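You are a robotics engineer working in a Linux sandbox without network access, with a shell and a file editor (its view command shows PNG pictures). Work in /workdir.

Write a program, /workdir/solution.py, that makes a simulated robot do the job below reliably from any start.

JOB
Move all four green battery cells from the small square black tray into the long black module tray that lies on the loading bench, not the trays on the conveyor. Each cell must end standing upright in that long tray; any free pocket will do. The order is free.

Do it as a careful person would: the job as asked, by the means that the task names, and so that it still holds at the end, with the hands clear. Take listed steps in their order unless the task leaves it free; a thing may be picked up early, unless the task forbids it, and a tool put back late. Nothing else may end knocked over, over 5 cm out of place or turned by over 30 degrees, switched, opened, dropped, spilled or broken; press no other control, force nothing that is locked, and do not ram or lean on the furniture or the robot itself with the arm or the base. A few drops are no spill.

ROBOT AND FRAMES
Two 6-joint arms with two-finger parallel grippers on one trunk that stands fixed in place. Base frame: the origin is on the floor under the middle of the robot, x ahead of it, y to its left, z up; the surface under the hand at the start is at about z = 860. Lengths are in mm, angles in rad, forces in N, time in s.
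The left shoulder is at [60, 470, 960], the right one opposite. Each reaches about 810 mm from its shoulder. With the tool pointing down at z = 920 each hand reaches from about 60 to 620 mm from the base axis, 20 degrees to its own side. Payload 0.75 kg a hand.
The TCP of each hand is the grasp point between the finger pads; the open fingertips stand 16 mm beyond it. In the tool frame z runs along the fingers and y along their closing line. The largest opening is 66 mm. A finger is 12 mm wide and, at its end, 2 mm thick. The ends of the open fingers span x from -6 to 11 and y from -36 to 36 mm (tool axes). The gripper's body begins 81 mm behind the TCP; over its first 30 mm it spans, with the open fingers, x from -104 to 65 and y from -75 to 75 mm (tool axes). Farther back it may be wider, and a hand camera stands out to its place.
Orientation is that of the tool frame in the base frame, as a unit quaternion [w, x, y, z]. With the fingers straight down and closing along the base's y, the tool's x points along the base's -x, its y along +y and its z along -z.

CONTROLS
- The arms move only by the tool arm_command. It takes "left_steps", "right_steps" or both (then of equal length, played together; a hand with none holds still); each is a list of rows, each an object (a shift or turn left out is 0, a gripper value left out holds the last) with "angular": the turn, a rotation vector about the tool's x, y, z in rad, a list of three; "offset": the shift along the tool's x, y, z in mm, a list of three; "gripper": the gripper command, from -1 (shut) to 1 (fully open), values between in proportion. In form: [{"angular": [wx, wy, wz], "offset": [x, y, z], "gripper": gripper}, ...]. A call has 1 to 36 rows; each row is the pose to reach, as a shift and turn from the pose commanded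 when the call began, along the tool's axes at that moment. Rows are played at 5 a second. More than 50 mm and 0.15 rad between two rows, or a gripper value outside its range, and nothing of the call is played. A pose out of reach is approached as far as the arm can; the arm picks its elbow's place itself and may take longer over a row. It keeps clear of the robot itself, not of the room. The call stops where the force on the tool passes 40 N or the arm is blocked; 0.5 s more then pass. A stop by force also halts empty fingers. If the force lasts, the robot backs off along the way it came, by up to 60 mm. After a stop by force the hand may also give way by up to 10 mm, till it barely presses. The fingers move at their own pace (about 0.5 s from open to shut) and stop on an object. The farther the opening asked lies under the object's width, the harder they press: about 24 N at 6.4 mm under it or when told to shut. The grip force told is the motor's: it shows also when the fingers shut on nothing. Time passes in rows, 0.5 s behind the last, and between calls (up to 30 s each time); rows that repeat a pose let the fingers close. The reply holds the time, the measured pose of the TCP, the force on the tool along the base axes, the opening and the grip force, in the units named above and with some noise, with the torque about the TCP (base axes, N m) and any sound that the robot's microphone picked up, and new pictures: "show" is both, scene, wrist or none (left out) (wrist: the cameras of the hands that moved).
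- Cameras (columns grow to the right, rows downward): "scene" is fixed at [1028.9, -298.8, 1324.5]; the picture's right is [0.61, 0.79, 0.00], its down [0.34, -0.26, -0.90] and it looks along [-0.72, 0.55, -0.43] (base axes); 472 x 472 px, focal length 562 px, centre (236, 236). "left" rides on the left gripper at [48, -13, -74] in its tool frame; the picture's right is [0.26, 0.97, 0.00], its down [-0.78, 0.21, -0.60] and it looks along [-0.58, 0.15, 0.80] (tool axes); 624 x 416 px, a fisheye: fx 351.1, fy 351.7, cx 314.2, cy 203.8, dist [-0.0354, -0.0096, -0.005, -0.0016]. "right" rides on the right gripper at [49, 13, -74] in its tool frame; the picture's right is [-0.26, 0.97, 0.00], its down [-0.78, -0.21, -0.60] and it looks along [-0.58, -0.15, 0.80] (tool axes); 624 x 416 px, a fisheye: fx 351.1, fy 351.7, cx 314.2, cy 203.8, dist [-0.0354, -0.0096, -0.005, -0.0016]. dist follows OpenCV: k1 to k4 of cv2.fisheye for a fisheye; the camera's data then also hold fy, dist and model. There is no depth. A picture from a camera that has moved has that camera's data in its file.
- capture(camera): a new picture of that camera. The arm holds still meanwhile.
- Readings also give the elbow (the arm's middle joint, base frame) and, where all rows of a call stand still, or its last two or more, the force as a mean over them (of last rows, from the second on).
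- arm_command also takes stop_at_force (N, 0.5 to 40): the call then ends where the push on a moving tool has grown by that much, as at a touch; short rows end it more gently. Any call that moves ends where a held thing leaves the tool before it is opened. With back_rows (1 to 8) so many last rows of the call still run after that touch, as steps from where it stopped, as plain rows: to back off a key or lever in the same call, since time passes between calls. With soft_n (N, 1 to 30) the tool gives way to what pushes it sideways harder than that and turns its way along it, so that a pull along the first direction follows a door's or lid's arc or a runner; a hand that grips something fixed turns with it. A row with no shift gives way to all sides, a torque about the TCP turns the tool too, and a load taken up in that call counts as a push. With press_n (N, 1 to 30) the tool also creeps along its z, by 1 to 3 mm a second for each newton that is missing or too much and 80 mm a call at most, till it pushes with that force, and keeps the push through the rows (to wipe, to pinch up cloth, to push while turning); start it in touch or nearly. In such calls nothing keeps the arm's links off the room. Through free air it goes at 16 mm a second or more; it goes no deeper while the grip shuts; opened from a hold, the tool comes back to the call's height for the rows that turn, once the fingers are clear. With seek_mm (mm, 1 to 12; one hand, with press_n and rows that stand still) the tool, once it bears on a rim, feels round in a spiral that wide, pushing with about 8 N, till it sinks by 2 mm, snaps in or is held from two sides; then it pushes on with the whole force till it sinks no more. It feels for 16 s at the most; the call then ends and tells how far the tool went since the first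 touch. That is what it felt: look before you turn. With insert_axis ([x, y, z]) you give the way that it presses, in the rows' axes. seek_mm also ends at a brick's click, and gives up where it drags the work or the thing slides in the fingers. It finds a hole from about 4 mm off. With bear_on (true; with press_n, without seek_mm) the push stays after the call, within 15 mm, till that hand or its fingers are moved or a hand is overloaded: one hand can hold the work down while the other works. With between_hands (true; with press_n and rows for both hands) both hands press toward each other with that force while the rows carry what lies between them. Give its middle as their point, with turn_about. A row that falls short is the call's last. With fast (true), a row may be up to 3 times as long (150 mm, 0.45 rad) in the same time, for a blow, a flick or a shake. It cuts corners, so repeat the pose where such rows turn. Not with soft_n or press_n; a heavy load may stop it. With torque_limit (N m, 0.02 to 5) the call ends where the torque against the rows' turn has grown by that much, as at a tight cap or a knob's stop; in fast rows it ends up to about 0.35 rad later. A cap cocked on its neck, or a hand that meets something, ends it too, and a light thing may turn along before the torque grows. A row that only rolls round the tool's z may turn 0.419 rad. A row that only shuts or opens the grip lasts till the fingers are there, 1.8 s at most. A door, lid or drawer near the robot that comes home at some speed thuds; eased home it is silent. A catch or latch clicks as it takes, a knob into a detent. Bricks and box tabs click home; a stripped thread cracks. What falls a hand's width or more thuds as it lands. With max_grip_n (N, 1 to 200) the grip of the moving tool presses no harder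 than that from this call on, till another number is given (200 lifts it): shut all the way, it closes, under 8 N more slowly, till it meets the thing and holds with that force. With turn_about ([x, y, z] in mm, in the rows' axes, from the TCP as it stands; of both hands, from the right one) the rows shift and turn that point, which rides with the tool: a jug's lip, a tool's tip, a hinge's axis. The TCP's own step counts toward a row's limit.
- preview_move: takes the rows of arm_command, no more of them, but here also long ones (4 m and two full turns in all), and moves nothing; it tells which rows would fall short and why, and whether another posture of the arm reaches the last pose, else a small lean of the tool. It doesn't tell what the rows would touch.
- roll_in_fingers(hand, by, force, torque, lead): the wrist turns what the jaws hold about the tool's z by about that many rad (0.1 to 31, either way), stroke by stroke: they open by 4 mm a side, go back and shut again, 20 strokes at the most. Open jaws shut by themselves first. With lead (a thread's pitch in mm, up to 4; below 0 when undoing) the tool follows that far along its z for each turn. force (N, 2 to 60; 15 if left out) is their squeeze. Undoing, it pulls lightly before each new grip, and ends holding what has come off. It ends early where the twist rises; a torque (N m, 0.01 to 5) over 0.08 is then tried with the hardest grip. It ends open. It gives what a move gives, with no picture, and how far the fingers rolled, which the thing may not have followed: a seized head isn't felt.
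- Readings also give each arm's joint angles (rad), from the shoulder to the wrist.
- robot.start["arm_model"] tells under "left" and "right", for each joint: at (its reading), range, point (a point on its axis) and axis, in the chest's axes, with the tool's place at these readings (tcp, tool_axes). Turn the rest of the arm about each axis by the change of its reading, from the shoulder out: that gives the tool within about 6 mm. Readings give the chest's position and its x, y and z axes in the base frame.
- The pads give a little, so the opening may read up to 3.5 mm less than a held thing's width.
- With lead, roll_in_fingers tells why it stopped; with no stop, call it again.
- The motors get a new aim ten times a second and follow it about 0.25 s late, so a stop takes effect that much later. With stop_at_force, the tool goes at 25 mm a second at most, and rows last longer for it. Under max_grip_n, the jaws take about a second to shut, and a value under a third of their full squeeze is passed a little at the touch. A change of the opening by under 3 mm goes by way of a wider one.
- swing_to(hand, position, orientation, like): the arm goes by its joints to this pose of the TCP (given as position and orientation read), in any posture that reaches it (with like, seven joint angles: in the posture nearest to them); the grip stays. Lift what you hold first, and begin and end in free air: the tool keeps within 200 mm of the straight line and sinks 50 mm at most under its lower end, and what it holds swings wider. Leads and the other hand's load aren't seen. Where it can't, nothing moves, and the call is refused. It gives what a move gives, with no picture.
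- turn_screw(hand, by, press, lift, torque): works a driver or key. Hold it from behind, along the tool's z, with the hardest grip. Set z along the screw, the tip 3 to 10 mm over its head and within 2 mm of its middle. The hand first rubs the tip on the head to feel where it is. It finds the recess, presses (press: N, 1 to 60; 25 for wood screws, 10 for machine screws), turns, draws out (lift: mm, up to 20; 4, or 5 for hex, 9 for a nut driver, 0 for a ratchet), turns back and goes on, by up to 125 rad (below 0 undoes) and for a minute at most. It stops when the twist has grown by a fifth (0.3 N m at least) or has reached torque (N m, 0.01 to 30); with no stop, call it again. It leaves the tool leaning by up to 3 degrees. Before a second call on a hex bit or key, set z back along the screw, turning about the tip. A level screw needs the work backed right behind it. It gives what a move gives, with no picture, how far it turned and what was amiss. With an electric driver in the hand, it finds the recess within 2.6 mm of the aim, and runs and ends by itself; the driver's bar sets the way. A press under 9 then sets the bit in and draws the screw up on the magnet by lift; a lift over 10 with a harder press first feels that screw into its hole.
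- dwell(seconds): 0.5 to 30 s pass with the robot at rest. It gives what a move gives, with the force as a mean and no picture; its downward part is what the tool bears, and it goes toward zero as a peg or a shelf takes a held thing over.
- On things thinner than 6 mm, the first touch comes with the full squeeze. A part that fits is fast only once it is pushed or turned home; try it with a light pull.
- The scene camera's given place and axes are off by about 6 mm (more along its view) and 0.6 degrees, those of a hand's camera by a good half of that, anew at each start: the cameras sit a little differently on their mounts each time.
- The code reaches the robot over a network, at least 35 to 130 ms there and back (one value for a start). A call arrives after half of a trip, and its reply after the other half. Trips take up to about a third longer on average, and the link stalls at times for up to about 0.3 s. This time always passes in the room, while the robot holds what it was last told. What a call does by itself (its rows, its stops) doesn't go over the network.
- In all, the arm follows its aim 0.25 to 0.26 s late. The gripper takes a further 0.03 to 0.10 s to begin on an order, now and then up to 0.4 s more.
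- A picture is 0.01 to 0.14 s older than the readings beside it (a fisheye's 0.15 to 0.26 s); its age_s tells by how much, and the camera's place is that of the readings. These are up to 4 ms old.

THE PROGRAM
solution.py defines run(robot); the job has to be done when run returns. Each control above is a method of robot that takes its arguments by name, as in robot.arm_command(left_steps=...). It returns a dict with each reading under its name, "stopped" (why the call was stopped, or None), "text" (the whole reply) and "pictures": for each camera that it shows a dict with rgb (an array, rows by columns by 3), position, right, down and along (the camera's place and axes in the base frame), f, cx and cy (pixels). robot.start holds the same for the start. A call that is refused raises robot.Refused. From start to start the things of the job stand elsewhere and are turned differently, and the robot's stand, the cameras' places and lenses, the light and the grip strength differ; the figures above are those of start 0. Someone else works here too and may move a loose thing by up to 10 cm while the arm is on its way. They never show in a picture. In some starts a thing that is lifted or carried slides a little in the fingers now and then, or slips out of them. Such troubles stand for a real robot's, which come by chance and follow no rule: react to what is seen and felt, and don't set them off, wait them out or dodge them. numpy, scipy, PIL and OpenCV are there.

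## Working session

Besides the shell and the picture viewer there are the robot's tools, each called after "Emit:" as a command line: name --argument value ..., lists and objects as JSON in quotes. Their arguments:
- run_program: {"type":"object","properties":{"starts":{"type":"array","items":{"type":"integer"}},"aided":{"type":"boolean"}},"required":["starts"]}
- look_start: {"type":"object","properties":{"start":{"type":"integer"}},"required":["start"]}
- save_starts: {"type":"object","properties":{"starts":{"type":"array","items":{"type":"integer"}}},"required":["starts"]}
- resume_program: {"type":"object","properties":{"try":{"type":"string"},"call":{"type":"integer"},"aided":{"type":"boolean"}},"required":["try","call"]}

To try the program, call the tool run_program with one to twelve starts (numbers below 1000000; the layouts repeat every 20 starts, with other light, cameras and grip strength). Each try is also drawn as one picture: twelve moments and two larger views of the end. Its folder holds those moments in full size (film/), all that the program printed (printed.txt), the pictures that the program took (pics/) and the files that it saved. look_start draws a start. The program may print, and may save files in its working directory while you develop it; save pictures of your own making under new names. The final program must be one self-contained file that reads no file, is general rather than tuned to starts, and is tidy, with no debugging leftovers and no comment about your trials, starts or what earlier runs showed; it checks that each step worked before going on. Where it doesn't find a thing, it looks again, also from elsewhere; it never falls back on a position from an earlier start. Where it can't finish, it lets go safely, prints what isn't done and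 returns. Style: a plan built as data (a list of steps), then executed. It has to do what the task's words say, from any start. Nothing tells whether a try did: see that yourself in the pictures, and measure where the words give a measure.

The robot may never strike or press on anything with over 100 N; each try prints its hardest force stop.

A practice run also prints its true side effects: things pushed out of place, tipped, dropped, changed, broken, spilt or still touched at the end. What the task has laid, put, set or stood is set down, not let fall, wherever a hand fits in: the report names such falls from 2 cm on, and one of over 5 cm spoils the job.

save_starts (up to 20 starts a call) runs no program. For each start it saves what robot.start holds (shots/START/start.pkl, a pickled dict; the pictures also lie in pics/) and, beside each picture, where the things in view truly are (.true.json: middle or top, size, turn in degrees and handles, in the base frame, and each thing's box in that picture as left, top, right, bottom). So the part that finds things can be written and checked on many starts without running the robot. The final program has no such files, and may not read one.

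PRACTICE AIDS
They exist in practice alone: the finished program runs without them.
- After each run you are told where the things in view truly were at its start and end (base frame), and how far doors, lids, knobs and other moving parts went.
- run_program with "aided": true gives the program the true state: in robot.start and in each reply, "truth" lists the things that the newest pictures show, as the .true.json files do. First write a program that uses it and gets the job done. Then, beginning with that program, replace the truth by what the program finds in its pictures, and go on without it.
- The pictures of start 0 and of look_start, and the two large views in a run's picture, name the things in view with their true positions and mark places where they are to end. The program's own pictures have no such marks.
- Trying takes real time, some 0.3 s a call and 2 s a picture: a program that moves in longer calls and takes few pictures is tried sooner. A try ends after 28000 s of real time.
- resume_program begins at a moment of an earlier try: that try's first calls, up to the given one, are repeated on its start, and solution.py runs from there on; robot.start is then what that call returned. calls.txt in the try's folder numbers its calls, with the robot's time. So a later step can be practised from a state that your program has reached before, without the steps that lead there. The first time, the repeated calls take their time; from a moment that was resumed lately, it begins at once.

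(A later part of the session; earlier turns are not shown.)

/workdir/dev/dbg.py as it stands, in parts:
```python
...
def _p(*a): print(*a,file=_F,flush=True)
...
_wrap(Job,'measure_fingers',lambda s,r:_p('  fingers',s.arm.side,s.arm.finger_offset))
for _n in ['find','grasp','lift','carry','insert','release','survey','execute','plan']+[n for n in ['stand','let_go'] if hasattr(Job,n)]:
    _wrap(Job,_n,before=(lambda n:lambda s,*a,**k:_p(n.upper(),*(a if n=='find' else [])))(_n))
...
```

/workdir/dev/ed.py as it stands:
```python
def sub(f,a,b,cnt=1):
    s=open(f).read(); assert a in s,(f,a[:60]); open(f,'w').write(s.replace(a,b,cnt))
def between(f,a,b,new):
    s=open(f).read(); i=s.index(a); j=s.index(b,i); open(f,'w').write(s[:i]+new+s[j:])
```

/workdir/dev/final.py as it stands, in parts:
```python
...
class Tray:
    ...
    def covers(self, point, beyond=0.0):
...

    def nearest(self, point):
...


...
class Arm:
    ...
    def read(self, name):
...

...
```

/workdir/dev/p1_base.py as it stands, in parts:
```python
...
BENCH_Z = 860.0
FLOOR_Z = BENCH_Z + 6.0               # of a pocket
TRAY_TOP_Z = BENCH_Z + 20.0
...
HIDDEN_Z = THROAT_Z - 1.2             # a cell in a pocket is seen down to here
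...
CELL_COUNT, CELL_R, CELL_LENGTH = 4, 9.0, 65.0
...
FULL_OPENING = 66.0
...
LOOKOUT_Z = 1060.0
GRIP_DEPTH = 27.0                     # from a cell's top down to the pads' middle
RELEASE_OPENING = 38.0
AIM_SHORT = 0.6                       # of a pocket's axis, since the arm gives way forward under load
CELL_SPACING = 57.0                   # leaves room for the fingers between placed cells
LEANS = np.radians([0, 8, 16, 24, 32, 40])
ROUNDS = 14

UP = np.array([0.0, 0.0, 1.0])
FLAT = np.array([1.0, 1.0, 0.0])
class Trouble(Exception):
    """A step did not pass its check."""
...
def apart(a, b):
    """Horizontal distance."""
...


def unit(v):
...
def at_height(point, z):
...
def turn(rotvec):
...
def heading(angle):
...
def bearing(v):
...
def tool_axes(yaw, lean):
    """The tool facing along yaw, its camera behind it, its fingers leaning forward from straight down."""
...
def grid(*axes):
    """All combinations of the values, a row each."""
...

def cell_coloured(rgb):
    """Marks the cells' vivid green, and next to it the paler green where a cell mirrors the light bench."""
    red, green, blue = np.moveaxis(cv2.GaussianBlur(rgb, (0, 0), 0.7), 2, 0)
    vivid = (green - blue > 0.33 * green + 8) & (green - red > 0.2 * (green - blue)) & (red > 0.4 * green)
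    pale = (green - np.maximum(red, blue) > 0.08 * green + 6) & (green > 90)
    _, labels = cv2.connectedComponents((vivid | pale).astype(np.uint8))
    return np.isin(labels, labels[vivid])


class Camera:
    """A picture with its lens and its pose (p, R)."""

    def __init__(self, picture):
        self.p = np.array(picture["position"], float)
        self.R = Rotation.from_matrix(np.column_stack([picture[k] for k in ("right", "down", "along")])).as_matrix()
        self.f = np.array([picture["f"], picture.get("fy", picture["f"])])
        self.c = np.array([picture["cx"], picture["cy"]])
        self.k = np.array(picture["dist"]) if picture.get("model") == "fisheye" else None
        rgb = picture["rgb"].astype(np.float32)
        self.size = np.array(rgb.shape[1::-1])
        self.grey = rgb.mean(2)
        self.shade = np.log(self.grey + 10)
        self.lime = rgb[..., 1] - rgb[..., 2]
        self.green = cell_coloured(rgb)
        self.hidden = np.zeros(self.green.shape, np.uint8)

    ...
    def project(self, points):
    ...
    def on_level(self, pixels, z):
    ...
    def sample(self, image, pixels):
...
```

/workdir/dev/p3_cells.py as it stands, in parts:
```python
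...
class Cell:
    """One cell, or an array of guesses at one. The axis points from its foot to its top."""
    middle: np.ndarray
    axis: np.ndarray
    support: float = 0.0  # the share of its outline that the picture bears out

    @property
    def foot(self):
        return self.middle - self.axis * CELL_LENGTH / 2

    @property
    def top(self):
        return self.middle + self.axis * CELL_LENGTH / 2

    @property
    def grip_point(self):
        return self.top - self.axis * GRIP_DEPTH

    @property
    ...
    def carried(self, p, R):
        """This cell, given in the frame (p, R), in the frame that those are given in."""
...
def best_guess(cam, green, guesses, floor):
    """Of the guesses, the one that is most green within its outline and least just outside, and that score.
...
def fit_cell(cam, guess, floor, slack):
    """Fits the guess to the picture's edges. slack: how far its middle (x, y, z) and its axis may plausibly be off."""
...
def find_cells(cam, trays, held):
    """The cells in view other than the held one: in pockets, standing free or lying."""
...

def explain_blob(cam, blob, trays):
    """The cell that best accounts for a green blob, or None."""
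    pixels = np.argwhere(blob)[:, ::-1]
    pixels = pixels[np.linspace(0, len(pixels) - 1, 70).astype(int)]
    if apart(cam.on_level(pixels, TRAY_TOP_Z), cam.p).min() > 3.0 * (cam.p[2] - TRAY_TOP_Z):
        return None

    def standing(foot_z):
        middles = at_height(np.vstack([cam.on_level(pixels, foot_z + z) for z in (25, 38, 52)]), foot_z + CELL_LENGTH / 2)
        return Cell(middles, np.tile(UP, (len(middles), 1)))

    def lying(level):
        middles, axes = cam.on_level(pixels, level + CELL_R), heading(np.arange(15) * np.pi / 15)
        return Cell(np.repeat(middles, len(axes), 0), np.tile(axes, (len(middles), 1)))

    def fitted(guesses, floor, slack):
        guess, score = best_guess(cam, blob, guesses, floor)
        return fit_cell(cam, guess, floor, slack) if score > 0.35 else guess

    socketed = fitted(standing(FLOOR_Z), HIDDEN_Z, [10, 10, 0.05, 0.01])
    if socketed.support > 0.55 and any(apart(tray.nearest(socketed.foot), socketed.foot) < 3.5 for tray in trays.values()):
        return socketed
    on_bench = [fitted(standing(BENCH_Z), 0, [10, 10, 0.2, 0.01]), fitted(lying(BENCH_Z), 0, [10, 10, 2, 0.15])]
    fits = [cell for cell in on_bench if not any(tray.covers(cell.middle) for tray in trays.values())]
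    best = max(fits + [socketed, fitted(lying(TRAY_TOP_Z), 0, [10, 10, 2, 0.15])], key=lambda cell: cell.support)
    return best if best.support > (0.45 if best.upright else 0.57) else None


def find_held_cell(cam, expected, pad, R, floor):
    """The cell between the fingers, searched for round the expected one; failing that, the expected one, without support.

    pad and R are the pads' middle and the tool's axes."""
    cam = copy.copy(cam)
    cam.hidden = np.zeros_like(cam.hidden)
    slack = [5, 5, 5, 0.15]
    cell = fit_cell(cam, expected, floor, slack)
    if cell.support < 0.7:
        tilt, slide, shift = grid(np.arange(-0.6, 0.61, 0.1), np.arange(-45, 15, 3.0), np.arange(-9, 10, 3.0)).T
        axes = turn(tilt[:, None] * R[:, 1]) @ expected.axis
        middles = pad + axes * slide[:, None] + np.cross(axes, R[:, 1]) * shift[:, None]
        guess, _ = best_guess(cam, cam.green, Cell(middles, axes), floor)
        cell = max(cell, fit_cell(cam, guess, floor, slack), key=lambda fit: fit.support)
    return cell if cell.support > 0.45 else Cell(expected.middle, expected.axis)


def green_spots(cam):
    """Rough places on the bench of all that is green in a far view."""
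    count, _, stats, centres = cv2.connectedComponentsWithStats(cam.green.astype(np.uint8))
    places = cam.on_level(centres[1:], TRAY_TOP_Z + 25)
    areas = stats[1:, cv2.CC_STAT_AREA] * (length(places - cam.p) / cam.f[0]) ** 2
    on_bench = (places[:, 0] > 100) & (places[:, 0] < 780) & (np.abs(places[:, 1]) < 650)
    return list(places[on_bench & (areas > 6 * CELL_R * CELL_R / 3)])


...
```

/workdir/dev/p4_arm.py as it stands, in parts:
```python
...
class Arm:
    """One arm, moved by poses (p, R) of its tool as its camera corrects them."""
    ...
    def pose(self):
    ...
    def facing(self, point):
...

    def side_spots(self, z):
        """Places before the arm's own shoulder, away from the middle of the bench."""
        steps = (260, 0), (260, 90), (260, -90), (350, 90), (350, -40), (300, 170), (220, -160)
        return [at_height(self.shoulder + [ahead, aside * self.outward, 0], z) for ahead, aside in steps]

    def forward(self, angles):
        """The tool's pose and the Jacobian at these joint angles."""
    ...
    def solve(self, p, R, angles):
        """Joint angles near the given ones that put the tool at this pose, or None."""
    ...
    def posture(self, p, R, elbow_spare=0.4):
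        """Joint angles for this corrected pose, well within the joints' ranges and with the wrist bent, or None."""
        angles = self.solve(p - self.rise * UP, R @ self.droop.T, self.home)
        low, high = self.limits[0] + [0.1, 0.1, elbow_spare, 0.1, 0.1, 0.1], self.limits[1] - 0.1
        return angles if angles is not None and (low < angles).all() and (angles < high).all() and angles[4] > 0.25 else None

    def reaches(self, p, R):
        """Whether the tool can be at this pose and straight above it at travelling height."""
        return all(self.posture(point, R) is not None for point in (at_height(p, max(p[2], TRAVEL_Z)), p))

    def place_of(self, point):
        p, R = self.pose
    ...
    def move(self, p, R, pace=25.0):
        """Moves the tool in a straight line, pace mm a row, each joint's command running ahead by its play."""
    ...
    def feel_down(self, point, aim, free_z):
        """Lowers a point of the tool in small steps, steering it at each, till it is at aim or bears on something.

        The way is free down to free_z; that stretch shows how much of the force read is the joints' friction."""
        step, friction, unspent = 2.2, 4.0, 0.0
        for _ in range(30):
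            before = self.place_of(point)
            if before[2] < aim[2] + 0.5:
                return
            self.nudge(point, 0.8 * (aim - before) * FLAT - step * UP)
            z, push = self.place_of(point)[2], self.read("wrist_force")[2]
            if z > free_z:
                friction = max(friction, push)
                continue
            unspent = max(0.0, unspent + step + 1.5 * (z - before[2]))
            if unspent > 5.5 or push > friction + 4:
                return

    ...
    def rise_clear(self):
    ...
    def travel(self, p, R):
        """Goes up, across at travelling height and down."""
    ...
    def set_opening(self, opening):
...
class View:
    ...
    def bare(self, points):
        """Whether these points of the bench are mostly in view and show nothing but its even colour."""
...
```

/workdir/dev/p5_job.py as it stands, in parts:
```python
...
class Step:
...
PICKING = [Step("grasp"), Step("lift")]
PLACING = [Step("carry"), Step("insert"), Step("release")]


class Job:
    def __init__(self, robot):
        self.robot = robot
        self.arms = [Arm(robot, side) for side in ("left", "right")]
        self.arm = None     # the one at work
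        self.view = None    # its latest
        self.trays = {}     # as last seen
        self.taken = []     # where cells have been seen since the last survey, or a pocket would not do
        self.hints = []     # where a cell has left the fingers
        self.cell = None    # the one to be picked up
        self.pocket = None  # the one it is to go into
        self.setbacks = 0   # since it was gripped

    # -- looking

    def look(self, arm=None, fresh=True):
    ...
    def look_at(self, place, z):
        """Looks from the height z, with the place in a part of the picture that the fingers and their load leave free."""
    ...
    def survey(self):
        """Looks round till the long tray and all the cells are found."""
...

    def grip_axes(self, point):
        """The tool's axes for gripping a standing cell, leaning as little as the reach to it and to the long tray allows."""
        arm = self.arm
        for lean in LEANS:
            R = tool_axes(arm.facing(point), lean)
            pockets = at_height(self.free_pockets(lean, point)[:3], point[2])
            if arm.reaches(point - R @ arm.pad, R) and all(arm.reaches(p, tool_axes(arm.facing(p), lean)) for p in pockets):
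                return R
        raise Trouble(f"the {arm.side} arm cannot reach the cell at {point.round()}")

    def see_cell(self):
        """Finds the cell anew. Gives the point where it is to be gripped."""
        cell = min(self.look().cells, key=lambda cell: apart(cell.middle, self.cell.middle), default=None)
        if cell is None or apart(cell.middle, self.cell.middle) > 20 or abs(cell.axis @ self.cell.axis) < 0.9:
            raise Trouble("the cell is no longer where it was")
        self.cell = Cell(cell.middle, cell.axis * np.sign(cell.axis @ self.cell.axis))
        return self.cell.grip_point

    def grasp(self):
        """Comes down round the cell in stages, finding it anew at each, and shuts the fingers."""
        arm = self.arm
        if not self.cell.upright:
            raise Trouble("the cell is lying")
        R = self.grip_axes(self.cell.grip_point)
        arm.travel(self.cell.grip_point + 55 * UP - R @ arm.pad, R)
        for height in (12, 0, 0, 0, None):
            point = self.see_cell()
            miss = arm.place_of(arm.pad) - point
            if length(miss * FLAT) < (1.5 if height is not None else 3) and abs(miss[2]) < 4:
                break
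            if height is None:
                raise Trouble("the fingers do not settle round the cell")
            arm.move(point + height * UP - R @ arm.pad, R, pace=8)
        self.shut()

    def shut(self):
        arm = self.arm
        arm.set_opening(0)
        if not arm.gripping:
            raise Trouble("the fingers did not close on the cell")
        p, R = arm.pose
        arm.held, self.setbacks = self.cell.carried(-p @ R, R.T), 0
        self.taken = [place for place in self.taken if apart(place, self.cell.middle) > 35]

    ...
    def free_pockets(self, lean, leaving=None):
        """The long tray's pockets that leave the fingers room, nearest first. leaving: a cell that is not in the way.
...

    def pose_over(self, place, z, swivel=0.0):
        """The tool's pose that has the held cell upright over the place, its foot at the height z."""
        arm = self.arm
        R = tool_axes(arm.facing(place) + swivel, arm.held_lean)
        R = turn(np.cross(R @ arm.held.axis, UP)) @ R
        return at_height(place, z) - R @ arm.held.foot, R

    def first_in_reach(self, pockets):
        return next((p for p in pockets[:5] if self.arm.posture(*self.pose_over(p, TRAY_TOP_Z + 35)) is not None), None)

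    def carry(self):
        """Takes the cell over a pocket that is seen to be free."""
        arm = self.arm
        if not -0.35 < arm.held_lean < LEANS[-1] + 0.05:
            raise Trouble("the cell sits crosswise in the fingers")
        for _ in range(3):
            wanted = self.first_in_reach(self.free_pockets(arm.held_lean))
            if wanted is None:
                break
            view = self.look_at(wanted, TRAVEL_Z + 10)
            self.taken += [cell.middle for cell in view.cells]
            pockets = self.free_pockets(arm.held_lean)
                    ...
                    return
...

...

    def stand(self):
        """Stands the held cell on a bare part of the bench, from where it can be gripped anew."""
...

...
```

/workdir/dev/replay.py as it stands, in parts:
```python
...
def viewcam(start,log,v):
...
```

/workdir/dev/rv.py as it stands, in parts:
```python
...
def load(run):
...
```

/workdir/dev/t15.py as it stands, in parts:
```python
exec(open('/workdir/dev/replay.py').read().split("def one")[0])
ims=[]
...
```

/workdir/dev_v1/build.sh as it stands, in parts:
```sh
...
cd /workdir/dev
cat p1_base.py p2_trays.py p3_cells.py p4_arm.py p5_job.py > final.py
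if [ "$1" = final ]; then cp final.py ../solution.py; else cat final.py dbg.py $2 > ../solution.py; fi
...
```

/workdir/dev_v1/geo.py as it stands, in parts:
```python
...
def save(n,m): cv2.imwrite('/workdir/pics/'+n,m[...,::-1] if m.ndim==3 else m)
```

View /workdir/pics/rv.png

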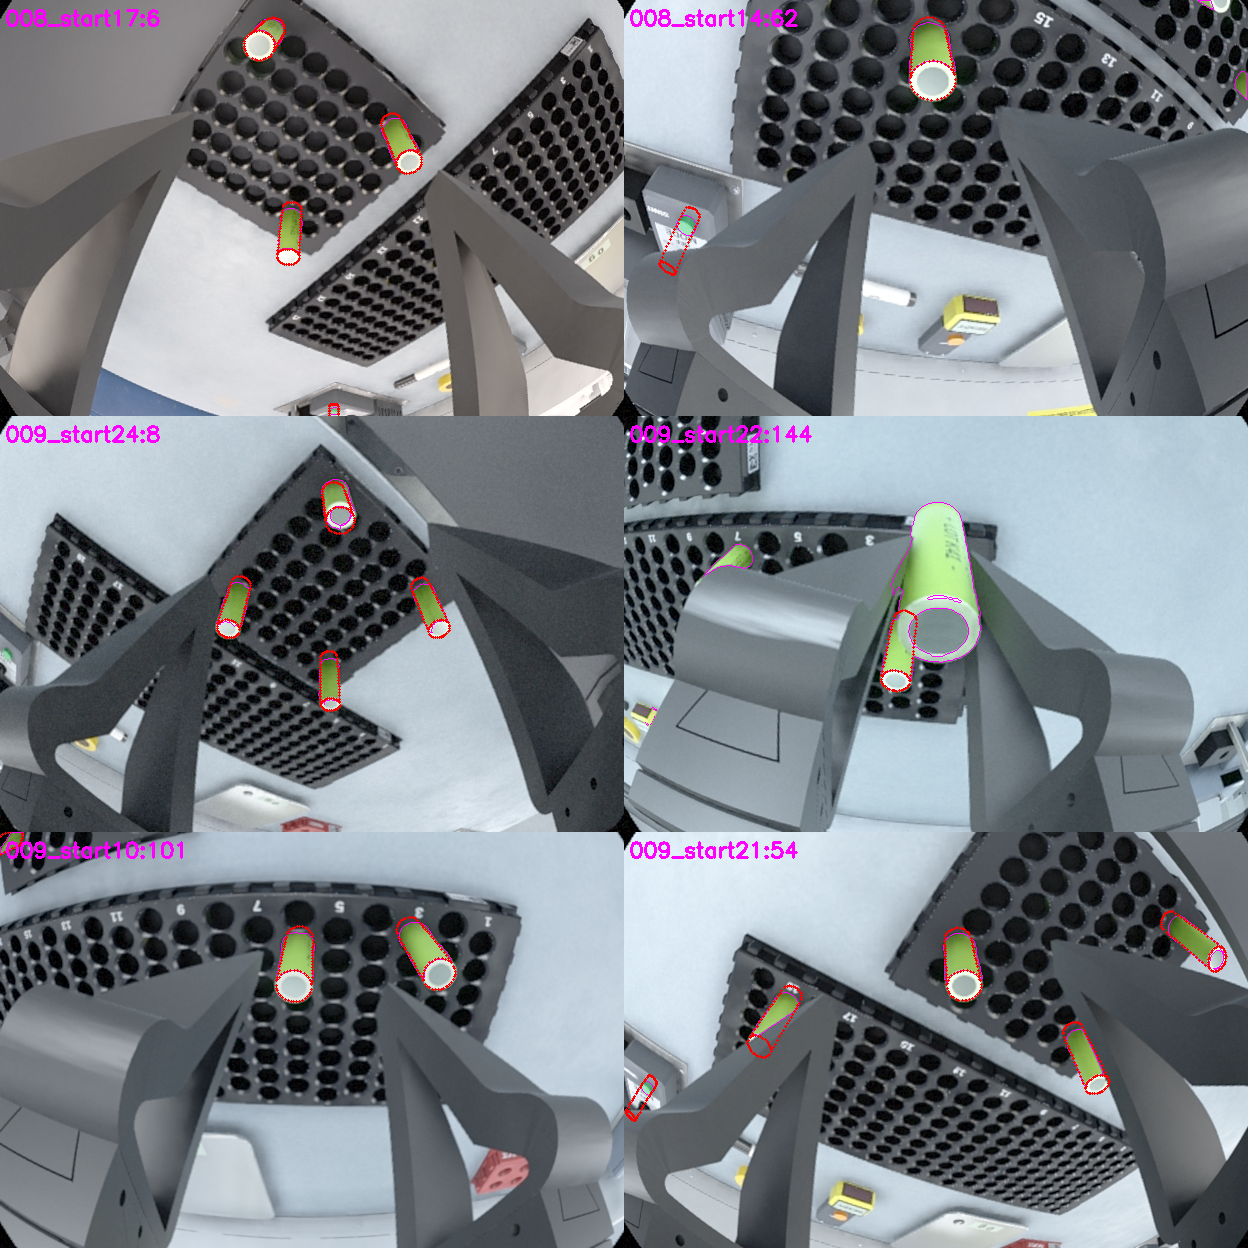

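```bash
cd /workdir/dev; export OMP_NUM_THREADS=1 OPENBLAS_NUM_THREADS=1; python3 - <<'E'
from ed import *
between('p1_base.py',"def cell_coloured(rgb):","class Camera:","")
sub('p1_base.py',"""        self.green = cell_coloured(rgb)
""","""        red, green, blue = np.moveaxis(cv2.GaussianBlur(rgb, (0, 0), 0.7), 2, 0)
        self.green = (green - blue > 0.33 * green + 8) & (green - red > 0.2 * (green - blue)) & (red > 0.4 * green)
        pale = (green - np.maximum(red, blue) > 0.08 * green + 6) & (green > 90)  # a cell that mirrors the light bench
        self.greenish = self.green | pale
""")
between('p3_cells.py',"def explain_blob","def find_held_cell",'''def explain_blob(cam, blob, trays):
    """The cell that best accounts for a green blob, or None."""
    def scatter(mask, z):
        pixels = np.argwhere(mask)[:, ::-1]
        return cam.on_level(pixels[np.linspace(0, len(pixels) - 1, 70).astype(int)], z)

    def fitted(mask, guesses, floor, slack):
        guess, score = best_guess(cam, mask, guesses, floor)
        return fit_cell(cam, guess, floor, slack) if score > 0.35 else guess

    def standing(mask, foot_z, floor):
        middles = at_height(np.vstack([scatter(mask, foot_z + z) for z in (25, 38, 52)]), foot_z + CELL_LENGTH / 2)
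        return fitted(mask, Cell(middles, np.tile(UP, (len(middles), 1))), floor, [10, 10, 0.05, 0.01])

    def lying(mask, level):
        middles, axes = scatter(mask, level + CELL_R), heading(np.arange(15) * np.pi / 15)
        return fitted(mask, Cell(np.repeat(middles, len(axes), 0), np.tile(axes, (len(middles), 1))), 0, [10, 10, 2, 0.15])

    if apart(scatter(blob, TRAY_TOP_Z), cam.p).min() > 3.0 * (cam.p[2] - TRAY_TOP_Z):
        return None
    socketed = standing(blob, FLOOR_Z, HIDDEN_Z)
    if socketed.support > 0.55 and any(apart(tray.nearest(socketed.foot), socketed.foot) < 3.5 for tray in trays.values()):
        return socketed
    whole = ndimage.binary_propagation(blob, mask=cam.greenish)
    on_bench = [standing(whole, BENCH_Z, 0), lying(whole, BENCH_Z)]
    fits = [cell for cell in on_bench if not any(tray.covers(cell.middle) for tray in trays.values())]
    best = max(fits + [socketed, lying(blob, TRAY_TOP_Z)], key=lambda cell: cell.support)
    return best if best.support > (0.45 if best.upright else 0.57) else None


''')
sub('p3_cells.py',"guess, _ = best_guess(cam, cam.green, Cell(middles, axes), floor)","guess, _ = best_guess(cam, cam.greenish, Cell(middles, axes), floor)")
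E
python3 replay.py 008 009 010 | grep -v "898.\] 1.00\|899.\] 1.00"; python3 replay.py 008 009 010 | awk '$3!~/^\[[34]/' ; ./build.sh dbg x_drop.py
```

```text
seated 1194 other 100
008_start12 #111 [402.  59. 893.] 1.00/0.70 d171 ['long']
009_start10 #101 [349.  88. 893.] 1.00/0.64 d252 ['long']
009_start18 #104 [416.  15. 893.] 1.00/0.67 d172 ['long']
009_start21 #28 [ 368. -133.  892.] 1.00/0.67 d172 ['long']
/010_start0 #48 [320. 466. 893.] 1.00/0.89 d108 ['square']
/010_start0 #51 [319. 467. 893.] 1.00/0.87 d86 []
/010_start3 #26 [ 369. -158.  893.] 1.00/0.65 d173 ['long']
/010_start3 #46 [ 320. -466.  893.] 1.00/0.87 d108 []
/010_start3 #49 [ 320. -467.  893.] 1.00/0.88 d85 []
seated 1194 other 100
009_start18 #48 [ 393. -103.  899.] 1.00/0.65 d177 ['long']
009_start18 #104 [ 504. -257.  898.] 1.00/0.78 d404 ['long']
009_start21 #10 [244.  -0. 899.] 1.00/0.45 d237 ['long', 'square']
009_start21 #28 [ 368. -133.  892.] 1.00/0.67 d172 ['long']
009_start22 #144 [500. 409. 899.] 1.00/0.78 d158 ['long', 'square']
/009_start9 #144 [ 531. -251.  899.] 1.00/0.85 d78 []
/010_start0 #29 [278. 169. 898.] 1.00/0.78 d328 []
/010_start3 #26 [ 369. -158.  893.] 1.00/0.65 d173 ['long']
/010_start3 #46 [ 320. -466.  893.] 1.00/0.87 d108 []
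/010_start3 #49 [ 320. -467.  893.] 1.00/0.88 d85 []
```

Emit:
run_program --starts '[0,3]'

```text
start 0: the program ran to its end; ended at 147 s after 87 calls; force stops 0; side effects: near cell tipped; near cell was dropped, not set down; green battery cell was let fall 5 cm into its place; picture: runs/011_start0/film.png
truly, at the start (base frame, mm): green battery cell middle [400.0, 171.0, 898.0], turned 180.0 degrees; module tray top [548.0, 110.0, 866.0], turned 180.0 degrees; green battery cell middle [276.0, 171.0, 898.0], turned 180.0 degrees; green battery cell middle [389.0, 48.0, 898.0], turned -180.0 degrees; green battery cell middle [266.0, 48.0, 898.0], turned 180.0 degrees; spare tray middle [343.0, 110.0, 870.0], turned 180.0 degrees; module tray middle [548.0, 110.0, 870.0], turned 180.0 degrees; kitchen scale tare button middle [709.0, 205.0, 879.0], slid to -0.0 (shut 0.0, open 2.0)
truly, at the end (base frame, mm): green battery cell middle [306.0, 381.0, 869.0], turned -92.0 degrees; module tray top [548.0, 110.0, 866.0], turned 180.0 degrees; green battery cell middle [274.0, 172.0, 898.0], turned -179.0 degrees; green battery cell middle [389.0, 50.0, 898.0], turned -179.0 degrees; green battery cell middle [265.0, 49.0, 898.0], turned -179.0 degrees; spare tray middle [342.0, 111.0, 870.0], turned -179.0 degrees; module tray middle [548.0, 110.0, 870.0], turned 180.0 degrees; kitchen scale tare button middle [709.0, 205.0, 879.0], slid to -0.0 (shut 0.0, open 2.0); sponge middle [400.0, -870.0, 976.0]
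truly, parts that move: kitchen scale tare button slides from 0 (shut) to 2 (open) mm: -0 at the start, -0 to -0 on the way, -0 at the end; charger start button slides from 0 (shut) to 4 (open) mm: -0 at the start, -0 to -0 on the way, -0 at the end; scan button slides from 0 (shut) to 4 (open) mm: -0 at the start, -0 to -0 on the way, -0 at the end
stood [array([320., 470., 860.])]
[(array([275.3, 163.7, 898.5]), array([ 0., -0.,  1.]), np.float64(0.7857142857142857)), (array([319.2, 465.3, 892.5]), array([0., 0., 1.]), np.float64(0.8928571428571429))]
[(array([302. , 373.4, 868. ]), array([ 1., -0., -0.]), np.float64(0.8636363636363636)), (array([271.6, 164.3, 898.5]), array([-0.,  0.,  1.]), np.float64(0.8571428571428571))]
[(array([301.6, 373.9, 868.1]), array([ 1., -0., -0.]), np.float64(0.8636363636363636)), (array([271.4, 165.4, 898.5]), array([-0.,  0.,  1.]), np.float64(0.8431372549019608))]
71 [(array([299.6, 373.7, 871.8]), array([ 1. , -0. , -0.1]), np.float64(0.8787878787878788))]
75 [(array([300.7, 373.9, 866.6]), array([ 1. , -0. , -0.1]), np.float64(0.8787878787878788))]
79 [(array([298.5, 374. , 864.5]), array([ 1. , -0. , -0.1]), np.float64(0.8484848484848485))]
83 [(array([304.4, 373.3, 867.9]), array([ 1., -0.,  0.]), np.float64(0.8846153846153846))]
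the left arm cannot reach [ 362.  372. 1000.]

start 3: the program ran to its end; ended at 141 s after 85 calls; force stops 0; side effects: near cell tipped; green battery cell was let fall 3 cm into its place; picture: runs/011_start3/film.png
truly, at the start (base frame, mm): green battery cell middle [367.0, -33.0, 898.0], turned 180.0 degrees; module tray top [515.0, -94.0, 866.0], turned -180.0 degrees; green battery cell middle [243.0, -33.0, 898.0], turned 180.0 degrees; green battery cell middle [356.0, -155.0, 898.0], turned -180.0 degrees; green battery cell middle [233.0, -156.0, 898.0], turned 180.0 degrees; spare tray middle [310.0, -94.0, 870.0], turned 180.0 degrees; module tray middle [515.0, -94.0, 870.0], turned -180.0 degrees; kitchen scale tare button middle [709.0, 55.0, 879.0], slid to -0.0 (shut 0.0, open 2.0)
truly, at the end (base frame, mm): green battery cell middle [366.0, -33.0, 898.0], turned -180.0 degrees; module tray top [515.0, -94.0, 866.0], turned -180.0 degrees; green battery cell middle [242.0, -34.0, 898.0], turned -180.0 degrees; green battery cell middle [355.0, -156.0, 898.0], turned -180.0 degrees; green battery cell middle [289.0, -376.0, 869.0], turned 93.0 degrees; spare tray middle [309.0, -95.0, 870.0], turned -180.0 degrees; charger start button middle [655.0, -416.0, 904.0], slid to -0.0 (shut 0.0, open 4.0); module tray middle [515.0, -94.0, 870.0], turned -180.0 degrees; marker pen middle [730.0, -250.0, 869.0], turned -96.0 degrees
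truly, parts that move: kitchen scale tare button slides from 0 (shut) to 2 (open) mm: -0 at the start, -0 to -0 on the way, -0 at the end; charger start button slides from 0 (shut) to 4 (open) mm: -0 at the start, -0 to -0 on the way, -0 at the end; charger mode switch turns from -60 (shut) to 60 (open) degrees: 0 at the start, 0 to 0 on the way, 0 at the end; charger lid turns from 0 (shut) to 100 (open) degrees: 100 at the start, 100 to 100 on the way, 100 at the end; charger left contact pin slides from 0 (shut) to 4 (open) mm: -0 at the start, -0 to -0 on the way, -0 at the end; charger right contact pin slides from 0 (shut) to 4 (open) mm: -0 at the start, -0 to -0 on the way, -0 at the end
stood [array([ 320.1, -470. ,  860. ])]
[(array([ 320.5, -467.2,  892.5]), array([ 0., -0.,  1.]), np.float64(0.8690476190476191))]
[(array([ 287.9, -374.4,  867.8]), array([ 1. ,  0.1, -0.1]), np.float64(0.8636363636363636))]
[(array([ 287.4, -374.6,  868.5]), array([ 1. ,  0.1, -0.1]), np.float64(0.8636363636363636))]
69 [(array([ 288.4, -375.6,  867.7]), array([ 1. ,  0.1, -0. ]), np.float64(0.8636363636363636))]
73 [(array([ 288.6, -375.8,  867.4]), array([ 1. ,  0.1, -0. ]), np.float64(0.8636363636363636))]
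77 [(array([ 288.5, -376.3,  866.6]), array([ 1. ,  0.1, -0. ]), np.float64(0.8484848484848485))]
81 [(array([ 291.4, -374.1,  870. ]), array([1. , 0.1, 0.1]), np.float64(0.8367346938775511))]
the right arm cannot reach [ 347. -370. 1000.]
```

```bash
cd /workdir/dev; export OMP_NUM_THREADS=1 OPENBLAS_NUM_THREADS=1; cat > t16.py <<'E'
exec(open('/workdir/dev/replay.py').read().split("def one")[0])
rows=[]
for run in sys.argv[1:]:
    start,log,V=load(run); ims=[]
    for v in V[-6:]:
        cam,rgb,trays,held=viewcam(start,log,v)
        cs=[c for c in find_cells(cam,trays,held) if not c.upright]
        if not cs: continue
        u=np.rint(cam.project(cs[0].middle)).astype(int)
        big=cv2.copyMakeBorder(rgb,100,100,100,100,cv2.BORDER_CONSTANT)
        crop=cv2.resize(big[u[1]+100-85:u[1]+100+85,u[0]+100-45:u[0]+100+45],None,fx=3,fy=3,interpolation=cv2.INTER_CUBIC)
        cv2.putText(crop,str(v[0]),(5,25),0,0.7,(255,0,255),2); ims.append(crop)
    rows.append(np.hstack(ims))
save('rv.png',np.vstack(rows))
E
python3 t16.py 011_start0 011_start3
```

```text
(no output)
```

View /workdir/pics/rv.png

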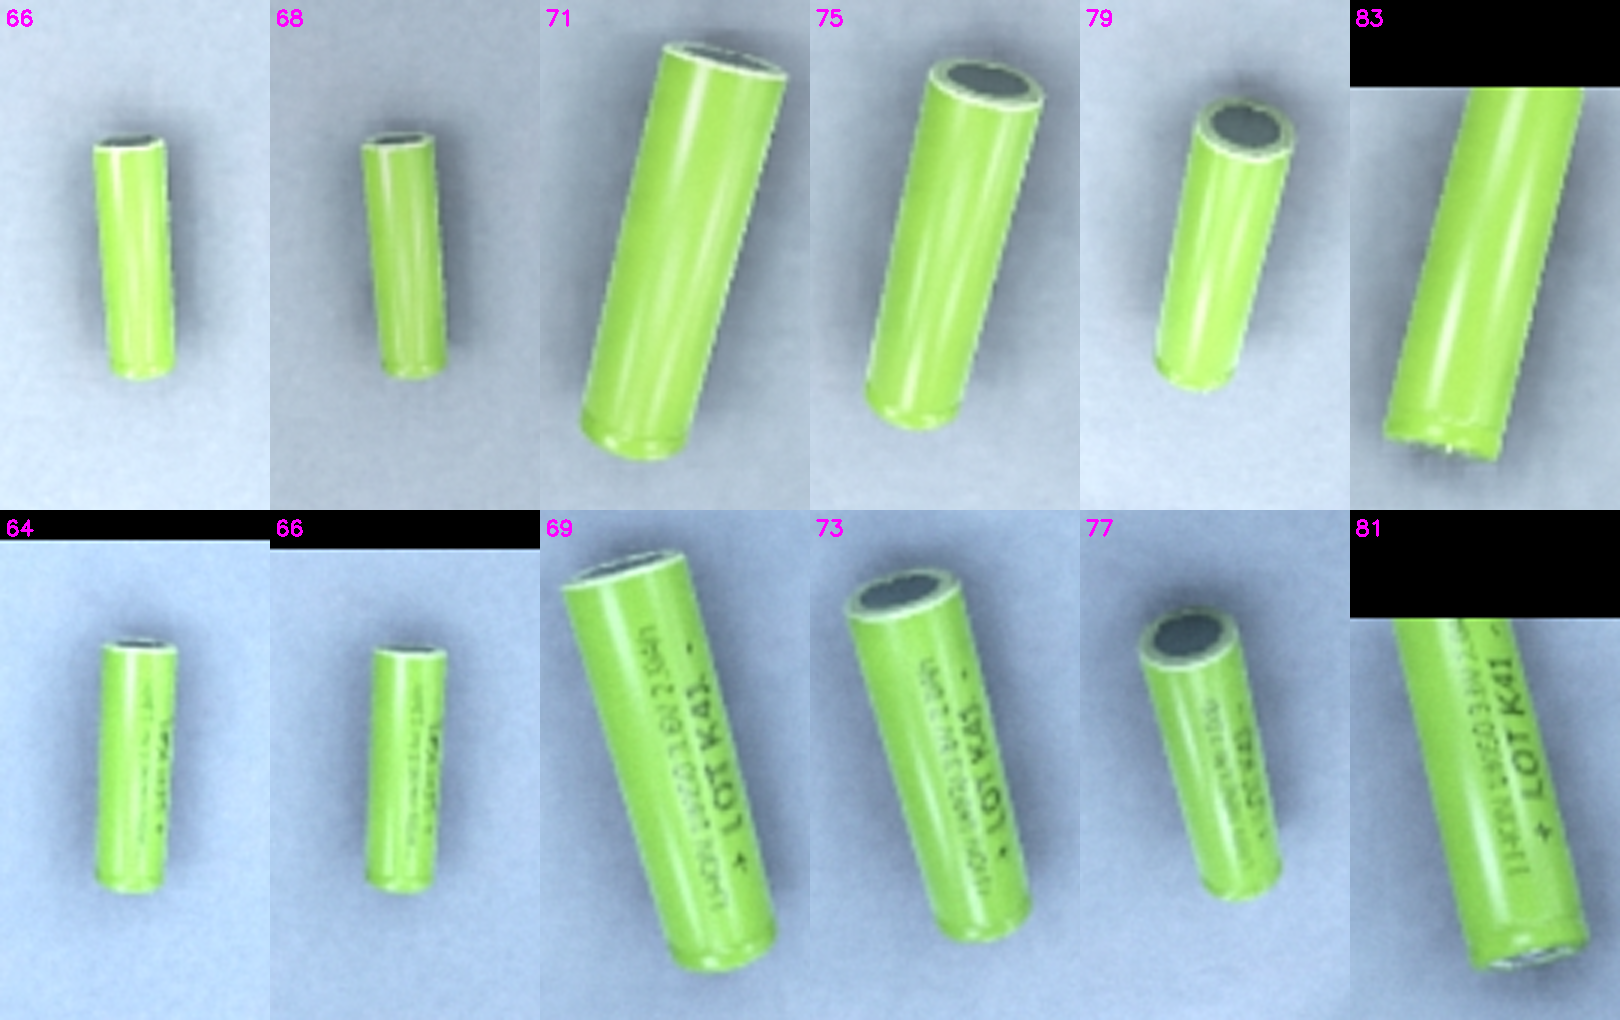

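```bash
cd /workdir/dev; export OMP_NUM_THREADS=1 OPENBLAS_NUM_THREADS=1; cat > t17.py <<'E'
exec(open('/workdir/dev/rv.py').read().split("if __name__")[0])
exec(open('/workdir/dev/p4_arm.py').read())
start,log,V=load('011_start0')
class Rb: pass
rb=Rb(); rb.start=start
arm=Arm(rb,'left'); print(arm.limits)
for spot in arm.side_spots(0):
  for sw in (-90,-65,0,65,90):
    out=''
    for lean in (-45,-30,-15,0,15,30,45,55,62):
        R=tool_axes(arm.facing(spot)+np.radians(sw),np.radians(lean))
        out+=' %d:'%lean+''.join('.' if arm.posture(at_height(spot,z),R) is None else 'Y' for z in (878,902,960,1000))
    print(spot[:2].round(),'%4d'%sw,out)
print('far reach, straight down, z 895 / 1000')
for sw in (0,45,90):
    print(sw,[max(r for r in range(200,800,10) if arm.posture(arm.shoulder*FLAT+r*heading(-0.8)+z*UP,tool_axes(-0.8+np.radians(sw),0)) is not None) for z in (878,895,950,1000)])
E
python3 t17.py
```

```text
[[-3.05 -1.82  0.03 -3.05 -1.83 -3.05]
 [ 3.05  1.22  3.11  3.05  2.2   3.05]]
[320. 470.]  -90  -45:YYYY -30:YYYY -15:YYYY 0:YYYY 15:YYYY 30:YYYY 45:YYYY 55:YYYY 62:YYYY
[320. 470.]  -65  -45:YYYY -30:YYYY -15:YYYY 0:YYYY 15:YYYY 30:YYYY 45:YYYY 55:YYYY 62:YYYY
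[320. 470.]    0  -45:YYYY -30:YYYY -15:YYYY 0:YYYY 15:YYYY 30:YYYY 45:..YY 55:...Y 62:....
[320. 470.]   65  -45:YYYY -30:YYYY -15:YYYY 0:YYYY 15:YYYY 30:YYYY 45:YYYY 55:YYYY 62:YYYY
[320. 470.]   90  -45:YYYY -30:YYYY -15:YYYY 0:YYYY 15:YYYY 30:YYYY 45:YYYY 55:YYYY 62:YYYY
[320. 560.]  -90  -45:YYYY -30:YYYY -15:YYYY 0:YYYY 15:YYYY 30:YYYY 45:YYYY 55:YYYY 62:YYYY
[320. 560.]  -65  -45:YYYY -30:YYYY -15:YYYY 0:YYYY 15:YYYY 30:YYYY 45:YYYY 55:YYYY 62:YYYY
[320. 560.]    0  -45:YYYY -30:YYYY -15:YYYY 0:YYYY 15:YYYY 30:YYYY 45:..YY 55:...Y 62:....
[320. 560.]   65  -45:YYYY -30:YYYY -15:YYYY 0:YYYY 15:YYYY 30:YYYY 45:YYYY 55:YYYY 62:YYYY
[320. 560.]   90  -45:YYYY -30:YYYY -15:YYYY 0:YYYY 15:YYYY 30:YYYY 45:YYYY 55:YYYY 62:YYYY
[320. 380.]  -90  -45:YYYY -30:YYYY -15:YYYY 0:YYYY 15:YYYY 30:YYYY 45:YYYY 55:YYYY 62:YYYY
[320. 380.]  -65  -45:YYYY -30:YYYY -15:YYYY 0:YYYY 15:YYYY 30:YYYY 45:YYYY 55:YYYY 62:YYYY
[320. 380.]    0  -45:YYYY -30:YYYY -15:YYYY 0:YYYY 15:YYYY 30:YYYY 45:..YY 55:...Y 62:....
[320. 380.]   65  -45:YYYY -30:YYYY -15:YYYY 0:YYYY 15:YYYY 30:YYYY 45:YYYY 55:YYYY 62:YYYY
[320. 380.]   90  -45:YYYY -30:YYYY -15:YYYY 0:YYYY 15:YYYY 30:YYYY 45:YYYY 55:YYYY 62:YYYY
[410. 560.]  -90  -45:YYYY -30:YYYY -15:YYYY 0:YYYY 15:YYYY 30:YYYY 45:YYYY 55:YYYY 62:YYYY
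[410. 560.]  -65  -45:YYYY -30:YYYY -15:YYYY 0:YYYY 15:YYYY 30:YYYY 45:YYYY 55:YYYY 62:YYYY
[410. 560.]    0  -45:YYY. -30:YYYY -15:YYYY 0:YYYY 15:YYYY 30:YYYY 45:...Y 55:.... 62:....
[410. 560.]   65  -45:YYYY -30:YYYY -15:YYYY 0:YYYY 15:YYYY 30:YYYY 45:YYYY 55:YYYY 62:YYYY
[410. 560.]   90  -45:YYYY -30:YYYY -15:YYYY 0:YYYY 15:YYYY 30:YYYY 45:YYYY 55:YYYY 62:YYYY
[410. 430.]  -90  -45:YYYY -30:YYYY -15:YYYY 0:YYYY 15:YYYY 30:YYYY 45:YYYY 55:YYYY 62:YYYY
[410. 430.]  -65  -45:YYYY -30:YYYY -15:YYYY 0:YYYY 15:YYYY 30:YYYY 45:YYYY 55:YYYY 62:YYYY
[410. 430.]    0  -45:YYY. -30:YYYY -15:YYYY 0:YYYY 15:YYYY 30:YYYY 45:...Y 55:.... 62:....
[410. 430.]   65  -45:YYYY -30:YYYY -15:YYYY 0:YYYY 15:YYYY 30:YYYY 45:YYYY 55:YYYY 62:YYYY
[410. 430.]   90  -45:YYYY -30:YYYY -15:YYYY 0:YYYY 15:YYYY 30:YYYY 45:YYYY 55:YYYY 62:YYYY
[360. 640.]  -90  -45:YYYY -30:YYYY -15:YYYY 0:YYYY 15:YYYY 30:YYYY 45:YYYY 55:YYYY 62:YYYY
[360. 640.]  -65  -45:YYYY -30:YYYY -15:YYYY 0:YYYY 15:YYYY 30:YYYY 45:YYYY 55:YYYY 62:YYYY
[360. 640.]    0  -45:YYY. -30:YYYY -15:YYYY 0:YYYY 15:YYYY 30:YYYY 45:...Y 55:.... 62:....
[360. 640.]   65  -45:YYYY -30:YYYY -15:YYYY 0:YYYY 15:YYYY 30:YYYY 45:YYYY 55:YYYY 62:YYYY
[360. 640.]   90  -45:YYYY -30:YYYY -15:YYYY 0:YYYY 15:YYYY 30:YYYY 45:YYYY 55:YYYY 62:YYYY
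[280. 310.]  -90  -45:YYYY -30:YYYY -15:YYYY 0:YYYY 15:YYYY 30:YYYY 45:YYYY 55:YYYY 62:YYYY
[280. 310.]  -65  -45:YYYY -30:YYYY -15:YYYY 0:YYYY 15:YYYY 30:YYYY 45:YYYY 55:YYYY 62:YYYY
[280. 310.]    0  -45:YYYY -30:YYYY -15:YYYY 0:YYYY 15:YYYY 30:YYYY 45:..YY 55:...Y 62:....
[280. 310.]   65  -45:YYYY -30:YYYY -15:YYYY 0:YYYY 15:YYYY 30:YYYY 45:YYYY 55:YYYY 62:YYYY
[280. 310.]   90  -45:YYYY -30:YYYY -15:YYYY 0:YYYY 15:YYYY 30:YYYY 45:YYYY 55:YYYY 62:YYYY
far reach, straight down, z 895 / 1000
0 [580, 580, 570, 550]
45 [580, 580, 570, 550]
90 [580, 580, 570, 550]
```

```bash
cd /workdir/dev; export OMP_NUM_THREADS=1 OPENBLAS_NUM_THREADS=1; python3 - <<'E'
from ed import *
sub('p1_base.py',"""RELEASE_OPENING = 38.0
""","""NARROW_OPENING = 38.0                 # to let go among other cells, or to come round a lying one
""")
sub('p1_base.py',"""ROUNDS = 14
""","""LEAN_BACK, LEAN_MOST = np.radians([-30, 66])  # beyond these the gripper's body would meet the bench
ROUNDS = 20
""")
sub('p3_cells.py',"""        return self.top - self.axis * GRIP_DEPTH
""","""        return self.top - self.axis * GRIP_DEPTH + (0 if self.upright else 4.5) * UP  # the fingertips stay off the ground
""")
sub('p3_cells.py','''def green_spots(cam):''','''def is_top(cam, end, axis):
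    """Whether this end of a lying cell is its top: that has a white rim round the contact, the foot a green one."""
    across = unit(np.cross(axis, UP))
    rim = end + turn(axis * np.arange(24)[:, None] * np.pi / 12) @ across * (CELL_R - 1)
    side = cam.sample(cam.lime, cam.project(end + axis * np.arange(10, 40)[:, None] + CELL_R * UP))
    return np.median(cam.sample(cam.lime, cam.project(rim))) < 0.5 * np.median(side)


def green_spots(cam):''')
between('p4_arm.py','        angles = self.solve(p - self.rise * UP, R @ self.droop.T, self.home)','    def reaches',
'''        low, high = self.limits[0] + [0.1, 0.1, elbow_spare, 0.1, 0.1, 0.1], self.limits[1] - 0.1
        for roll in (self.home[5], 2.0, -2.0):
            angles = self.solve(p - self.rise * UP, R @ self.droop.T, np.append(self.home[:5], roll))
            if angles is not None and (low < angles).all() and (angles < high).all() and angles[4] > 0.25:
                return angles
        return None

''')
sub('p4_arm.py',"for _ in range(30):\n            before = self.place_of(point)","for _ in range(45):\n            before = self.place_of(point)")
s=open('p5_job.py').read().replace('RELEASE_OPENING','NARROW_OPENING'); open('p5_job.py','w').write(s)
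sub('p5_job.py','''PLACING = [Step("carry"), Step("insert"), Step("release")]
''','''PLACING = [Step("carry"), Step("insert"), Step("release")]
SETTING_ASIDE = [Step("set_down"), Step("let_go")]
''')
sub('p5_job.py','''        self.cell = None    # the one to be picked up
''','''        self.laid = []      # where a cell has been laid on the bare bench
        self.cell = None    # the one to be picked up
''')
between('p5_job.py','    def grip_axes(self, point):','    def see_cell','''    def standing_grip(self):
        """The tool's axes for a standing cell, leaning as little as the reach to it and to the long tray allows."""
        arm, point = self.arm, self.cell.grip_point
        for lean in LEANS:
            R = tool_axes(arm.facing(point), lean)
            pockets = at_height(self.free_pockets(lean, point)[:3], point[2])
            if arm.reaches(point - R @ arm.pad, R) and all(arm.reaches(p, tool_axes(arm.facing(p), lean)) for p in pockets):
                return R
        raise Trouble(f"the {arm.side} arm cannot reach the cell at {point.round()}")

    def lying_grip(self):
        """The tool's axes for a lying cell, with its top ahead; a look along it tells which end that is.

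        Where there is room the fingers lean back, so that leaning them forward will stand the cell up."""
        arm, middle = self.arm, self.cell.middle
        self.cell.axis *= np.sign(self.cell.axis @ heading(arm.facing(middle)))
        arm.travel(middle + 85 * UP - 70 * self.cell.axis * FLAT, tool_axes(bearing(self.cell.axis), 0.0))
        self.see_cell()
        if is_top(self.view.cam, self.cell.foot, self.cell.axis):
            self.cell.axis *= -1
        arm.set_opening(NARROW_OPENING)
        lean = LEAN_BACK if any(apart(middle, place) < 30 for place in self.laid) else 0.0
        for askew in (0.0, 0.25, -0.25):
            R = tool_axes(bearing(self.cell.axis) + askew, lean)
            if arm.posture(self.cell.grip_point - R @ arm.pad, R, elbow_spare=0.25) is not None:
                return R
        raise Trouble(f"the {arm.side} arm cannot reach the cell at {middle.round()}")

''')
between('p5_job.py','''        if not self.cell.upright:
            raise Trouble("the cell is lying")''','''        arm.travel(self.cell.grip_point + 55''','''        R = self.standing_grip() if self.cell.upright else self.lying_grip()
''')
sub('p5_job.py',"and abs(miss[2]) < 4:","and abs(miss[2]) < (4 if self.cell.upright else 2.5):")
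sub('p5_job.py',"""        arm.held, self.setbacks = self.cell.carried(-p @ R, R.T), 0
""","""        held, between = self.cell.carried(-p @ R, R.T), np.array([1.0, 0.0, 1.0])  # the pads centre and align it
        arm.held, self.setbacks = Cell(arm.pad + (held.middle - arm.pad) * between, unit(held.axis * between)), 0
""")
between('p5_job.py','    def pose_over(','    def first_in_reach','''    def pose_over(self, place, z, swivel=0.0, pitch=0.0):
        """The tool's pose that has the held cell's foot over the place at the height z, the cell upright or pitched forward."""
        arm = self.arm
        yaw = arm.facing(place) + swivel
        R = tool_axes(yaw, arm.held_lean - pitch)
        R = turn(np.cross(R @ arm.held.axis, np.cos(pitch) * UP + np.sin(pitch) * heading(yaw))) @ R
        return at_height(place, z) - R @ arm.held.foot, R

''')
sub('p5_job.py',"""        if not -0.35 < arm.held_lean < LEANS[-1] + 0.05:
""","""        if arm.crosswise:
""")
sub('p4_arm.py',"""    def side_spots(self, z):""","""    @property
    def crosswise(self):
        return not -0.35 < self.held_lean < LEANS[-1] + 0.05

    def side_spots(self, z):""")
s=open('p5_job.py').read(); s=s[:s.index('    def stand(self):')]+'''    # -- setting aside

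    def bare_spot(self, swivel, pitch):
        """A place on the bench with room for the held cell and for the hand to lean either way over it."""
        arm = self.arm
        for spot in arm.side_spots(BENCH_Z):
            room = grid(np.arange(-130, 171, 5.0), np.arange(-50, 51, 5.0), [0])
            room = spot + room @ turn((arm.facing(spot) + swivel) * UP).T
            if (arm.posture(*self.pose_over(spot, BENCH_Z, swivel, pitch)) is not None
                    and not any(tray.covers(room, 25).any() for tray in self.trays.values())
                    and self.look_at(room.mean(0), LOOKOUT_Z + 20).bare(room)):
                return spot
        raise Trouble("no bare part of the bench is in reach")

    def set_down(self):
        """Brings the held cell close over the bare bench: upright if the hand can lean that far, else lying."""
        arm = self.arm
        swivel = 1.1 * arm.outward  # keeps the wrist bent
        pitch = 0.0 if arm.held_lean < LEAN_MOST else np.pi / 2
        spot = self.bare_spot(swivel, pitch)
        arm.travel(*self.pose_over(spot, BENCH_Z + 60, swivel, pitch))
        self.look()
        arm.move(*self.pose_over(spot, BENCH_Z + (35 if pitch else 26), swivel, pitch), pace=5)
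        if pitch:
            self.laid.append(arm.place_of(arm.held.middle))

    def let_go(self):
        """Lowers the held cell till something bears it, opens the fingers and rises."""
        arm = self.arm
        foot = arm.place_of(arm.held.foot)
        arm.feel_down(arm.held.foot, at_height(foot, BENCH_Z - 15), foot[2] - 12)
        self.hints.append(arm.place_of(arm.held.middle))
        arm.held = None
        arm.set_opening(FULL_OPENING)
        arm.rise_clear()

    # -- planning and running

    def plan(self):
        """The steps that are left."""
        arm = self.arm
        if arm is not None and arm.held is not None:
            return [Step("lift")] + (SETTING_ASIDE if arm.crosswise or self.setbacks > 2 else PLACING)
        sightings = self.survey()
        self.taken = [sighting.place for sighting in sightings]
        self.placed = sum(sighting.done for sighting in sightings)
        waiting = [sighting for sighting in sightings if not sighting.done and "long" in self.trays]
        waiting.sort(key=lambda sighting: (not sighting.upright, -self.arm.outward * sighting.place[1]))
        return [step for sighting in waiting
                for step in [Step("find", sighting.place)] + PICKING + (PLACING if sighting.upright else SETTING_ASIDE)]

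    def execute(self, steps):
        for step in steps:
            getattr(self, step.action)(*([] if step.place is None else [step.place]))

    def recover(self):
        """After a trouble: a pocket that was tried is left alone, and an empty hand opens and rises."""
        arm, self.setbacks = self.arm, self.setbacks + 1
        if self.pocket is not None:
            self.taken.append(self.pocket)
            self.pocket = None
        if arm is not None and (arm.held is None or not arm.gripping):
            if arm.held is not None:
                self.hints.append(arm.pose[0])
            arm.held = None
            arm.set_opening(max(arm.read("grip_width"), NARROW_OPENING))
            arm.rise_clear()

    def attempt(self, action, *arguments):
        """Whether the action went through; if not, its trouble is printed."""
        try:
            action(*arguments)
        except (Trouble, self.robot.Refused) as trouble:
            print(f"Trouble: {trouble}")
            return False
        return True

    def work(self):
        """One round: plans and, if anything is left to do, does it."""
        self.recover()
        steps = self.plan()
        self.finished = not steps
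        self.execute(steps)

    def run(self):
        for arm in self.arms:
            self.look(arm, fresh=False)
        for _ in range(ROUNDS):
            if self.attempt(self.work) and self.finished:
                break
        self.attempt(self.recover)
        for step in SETTING_ASIDE:
            if self.arm is not None and self.arm.held is not None:
                self.attempt(self.execute, [step])
        for arm in self.arms:
            self.attempt(self.park, arm)
        if self.finished and self.placed >= CELL_COUNT:
            print(f"All {CELL_COUNT} cells stand in the long tray.")
        else:
            print(f"Not done: only {self.placed} of the {CELL_COUNT} cells were last seen standing in the long tray.")


def run(robot):
    Job(robot).run()
'''
open('p5_job.py','w').write(s)
sub('p5_job.py',"""        self.setbacks = 0   # since it was gripped
""","""        self.setbacks = 0   # since it was gripped
        self.placed = 0     # cells in the long tray at the last survey
        self.finished = False
""")
sub('dbg.py',"['stand','let_go']","['set_down','let_go','lying_grip']")
open('x_drop.py','w').write('''
_lift=Job.lift
def _lift2(s):
    _lift(s)
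    if getattr(s,'dropped',0): return
    s.dropped=1; arm=s.arm
    rng=np.random.default_rng(int(abs(s.robot.start['left_wrist_force'][0]*1000+s.robot.start['right_position'][1]*77)))
    p,R=arm.pose; goal=at_height(s.free_pockets(arm.held_lean)[0],p[2]); part=rng.uniform(0.15,1.0)
    arm.travel(p+part*(goal-p),R); _p('TEST DROP at',arm.pose[0],part)
    arm.set_opening(24); s.robot.dwell(seconds=1); raise Trouble('test drop')
Job.lift=_lift2
_it=is_top
def is_top(*a):
    r=_it(*a); _p('   is_top',r); return r
''')
E
./build.sh dbg x_drop.py
```

```text
(no output)
```

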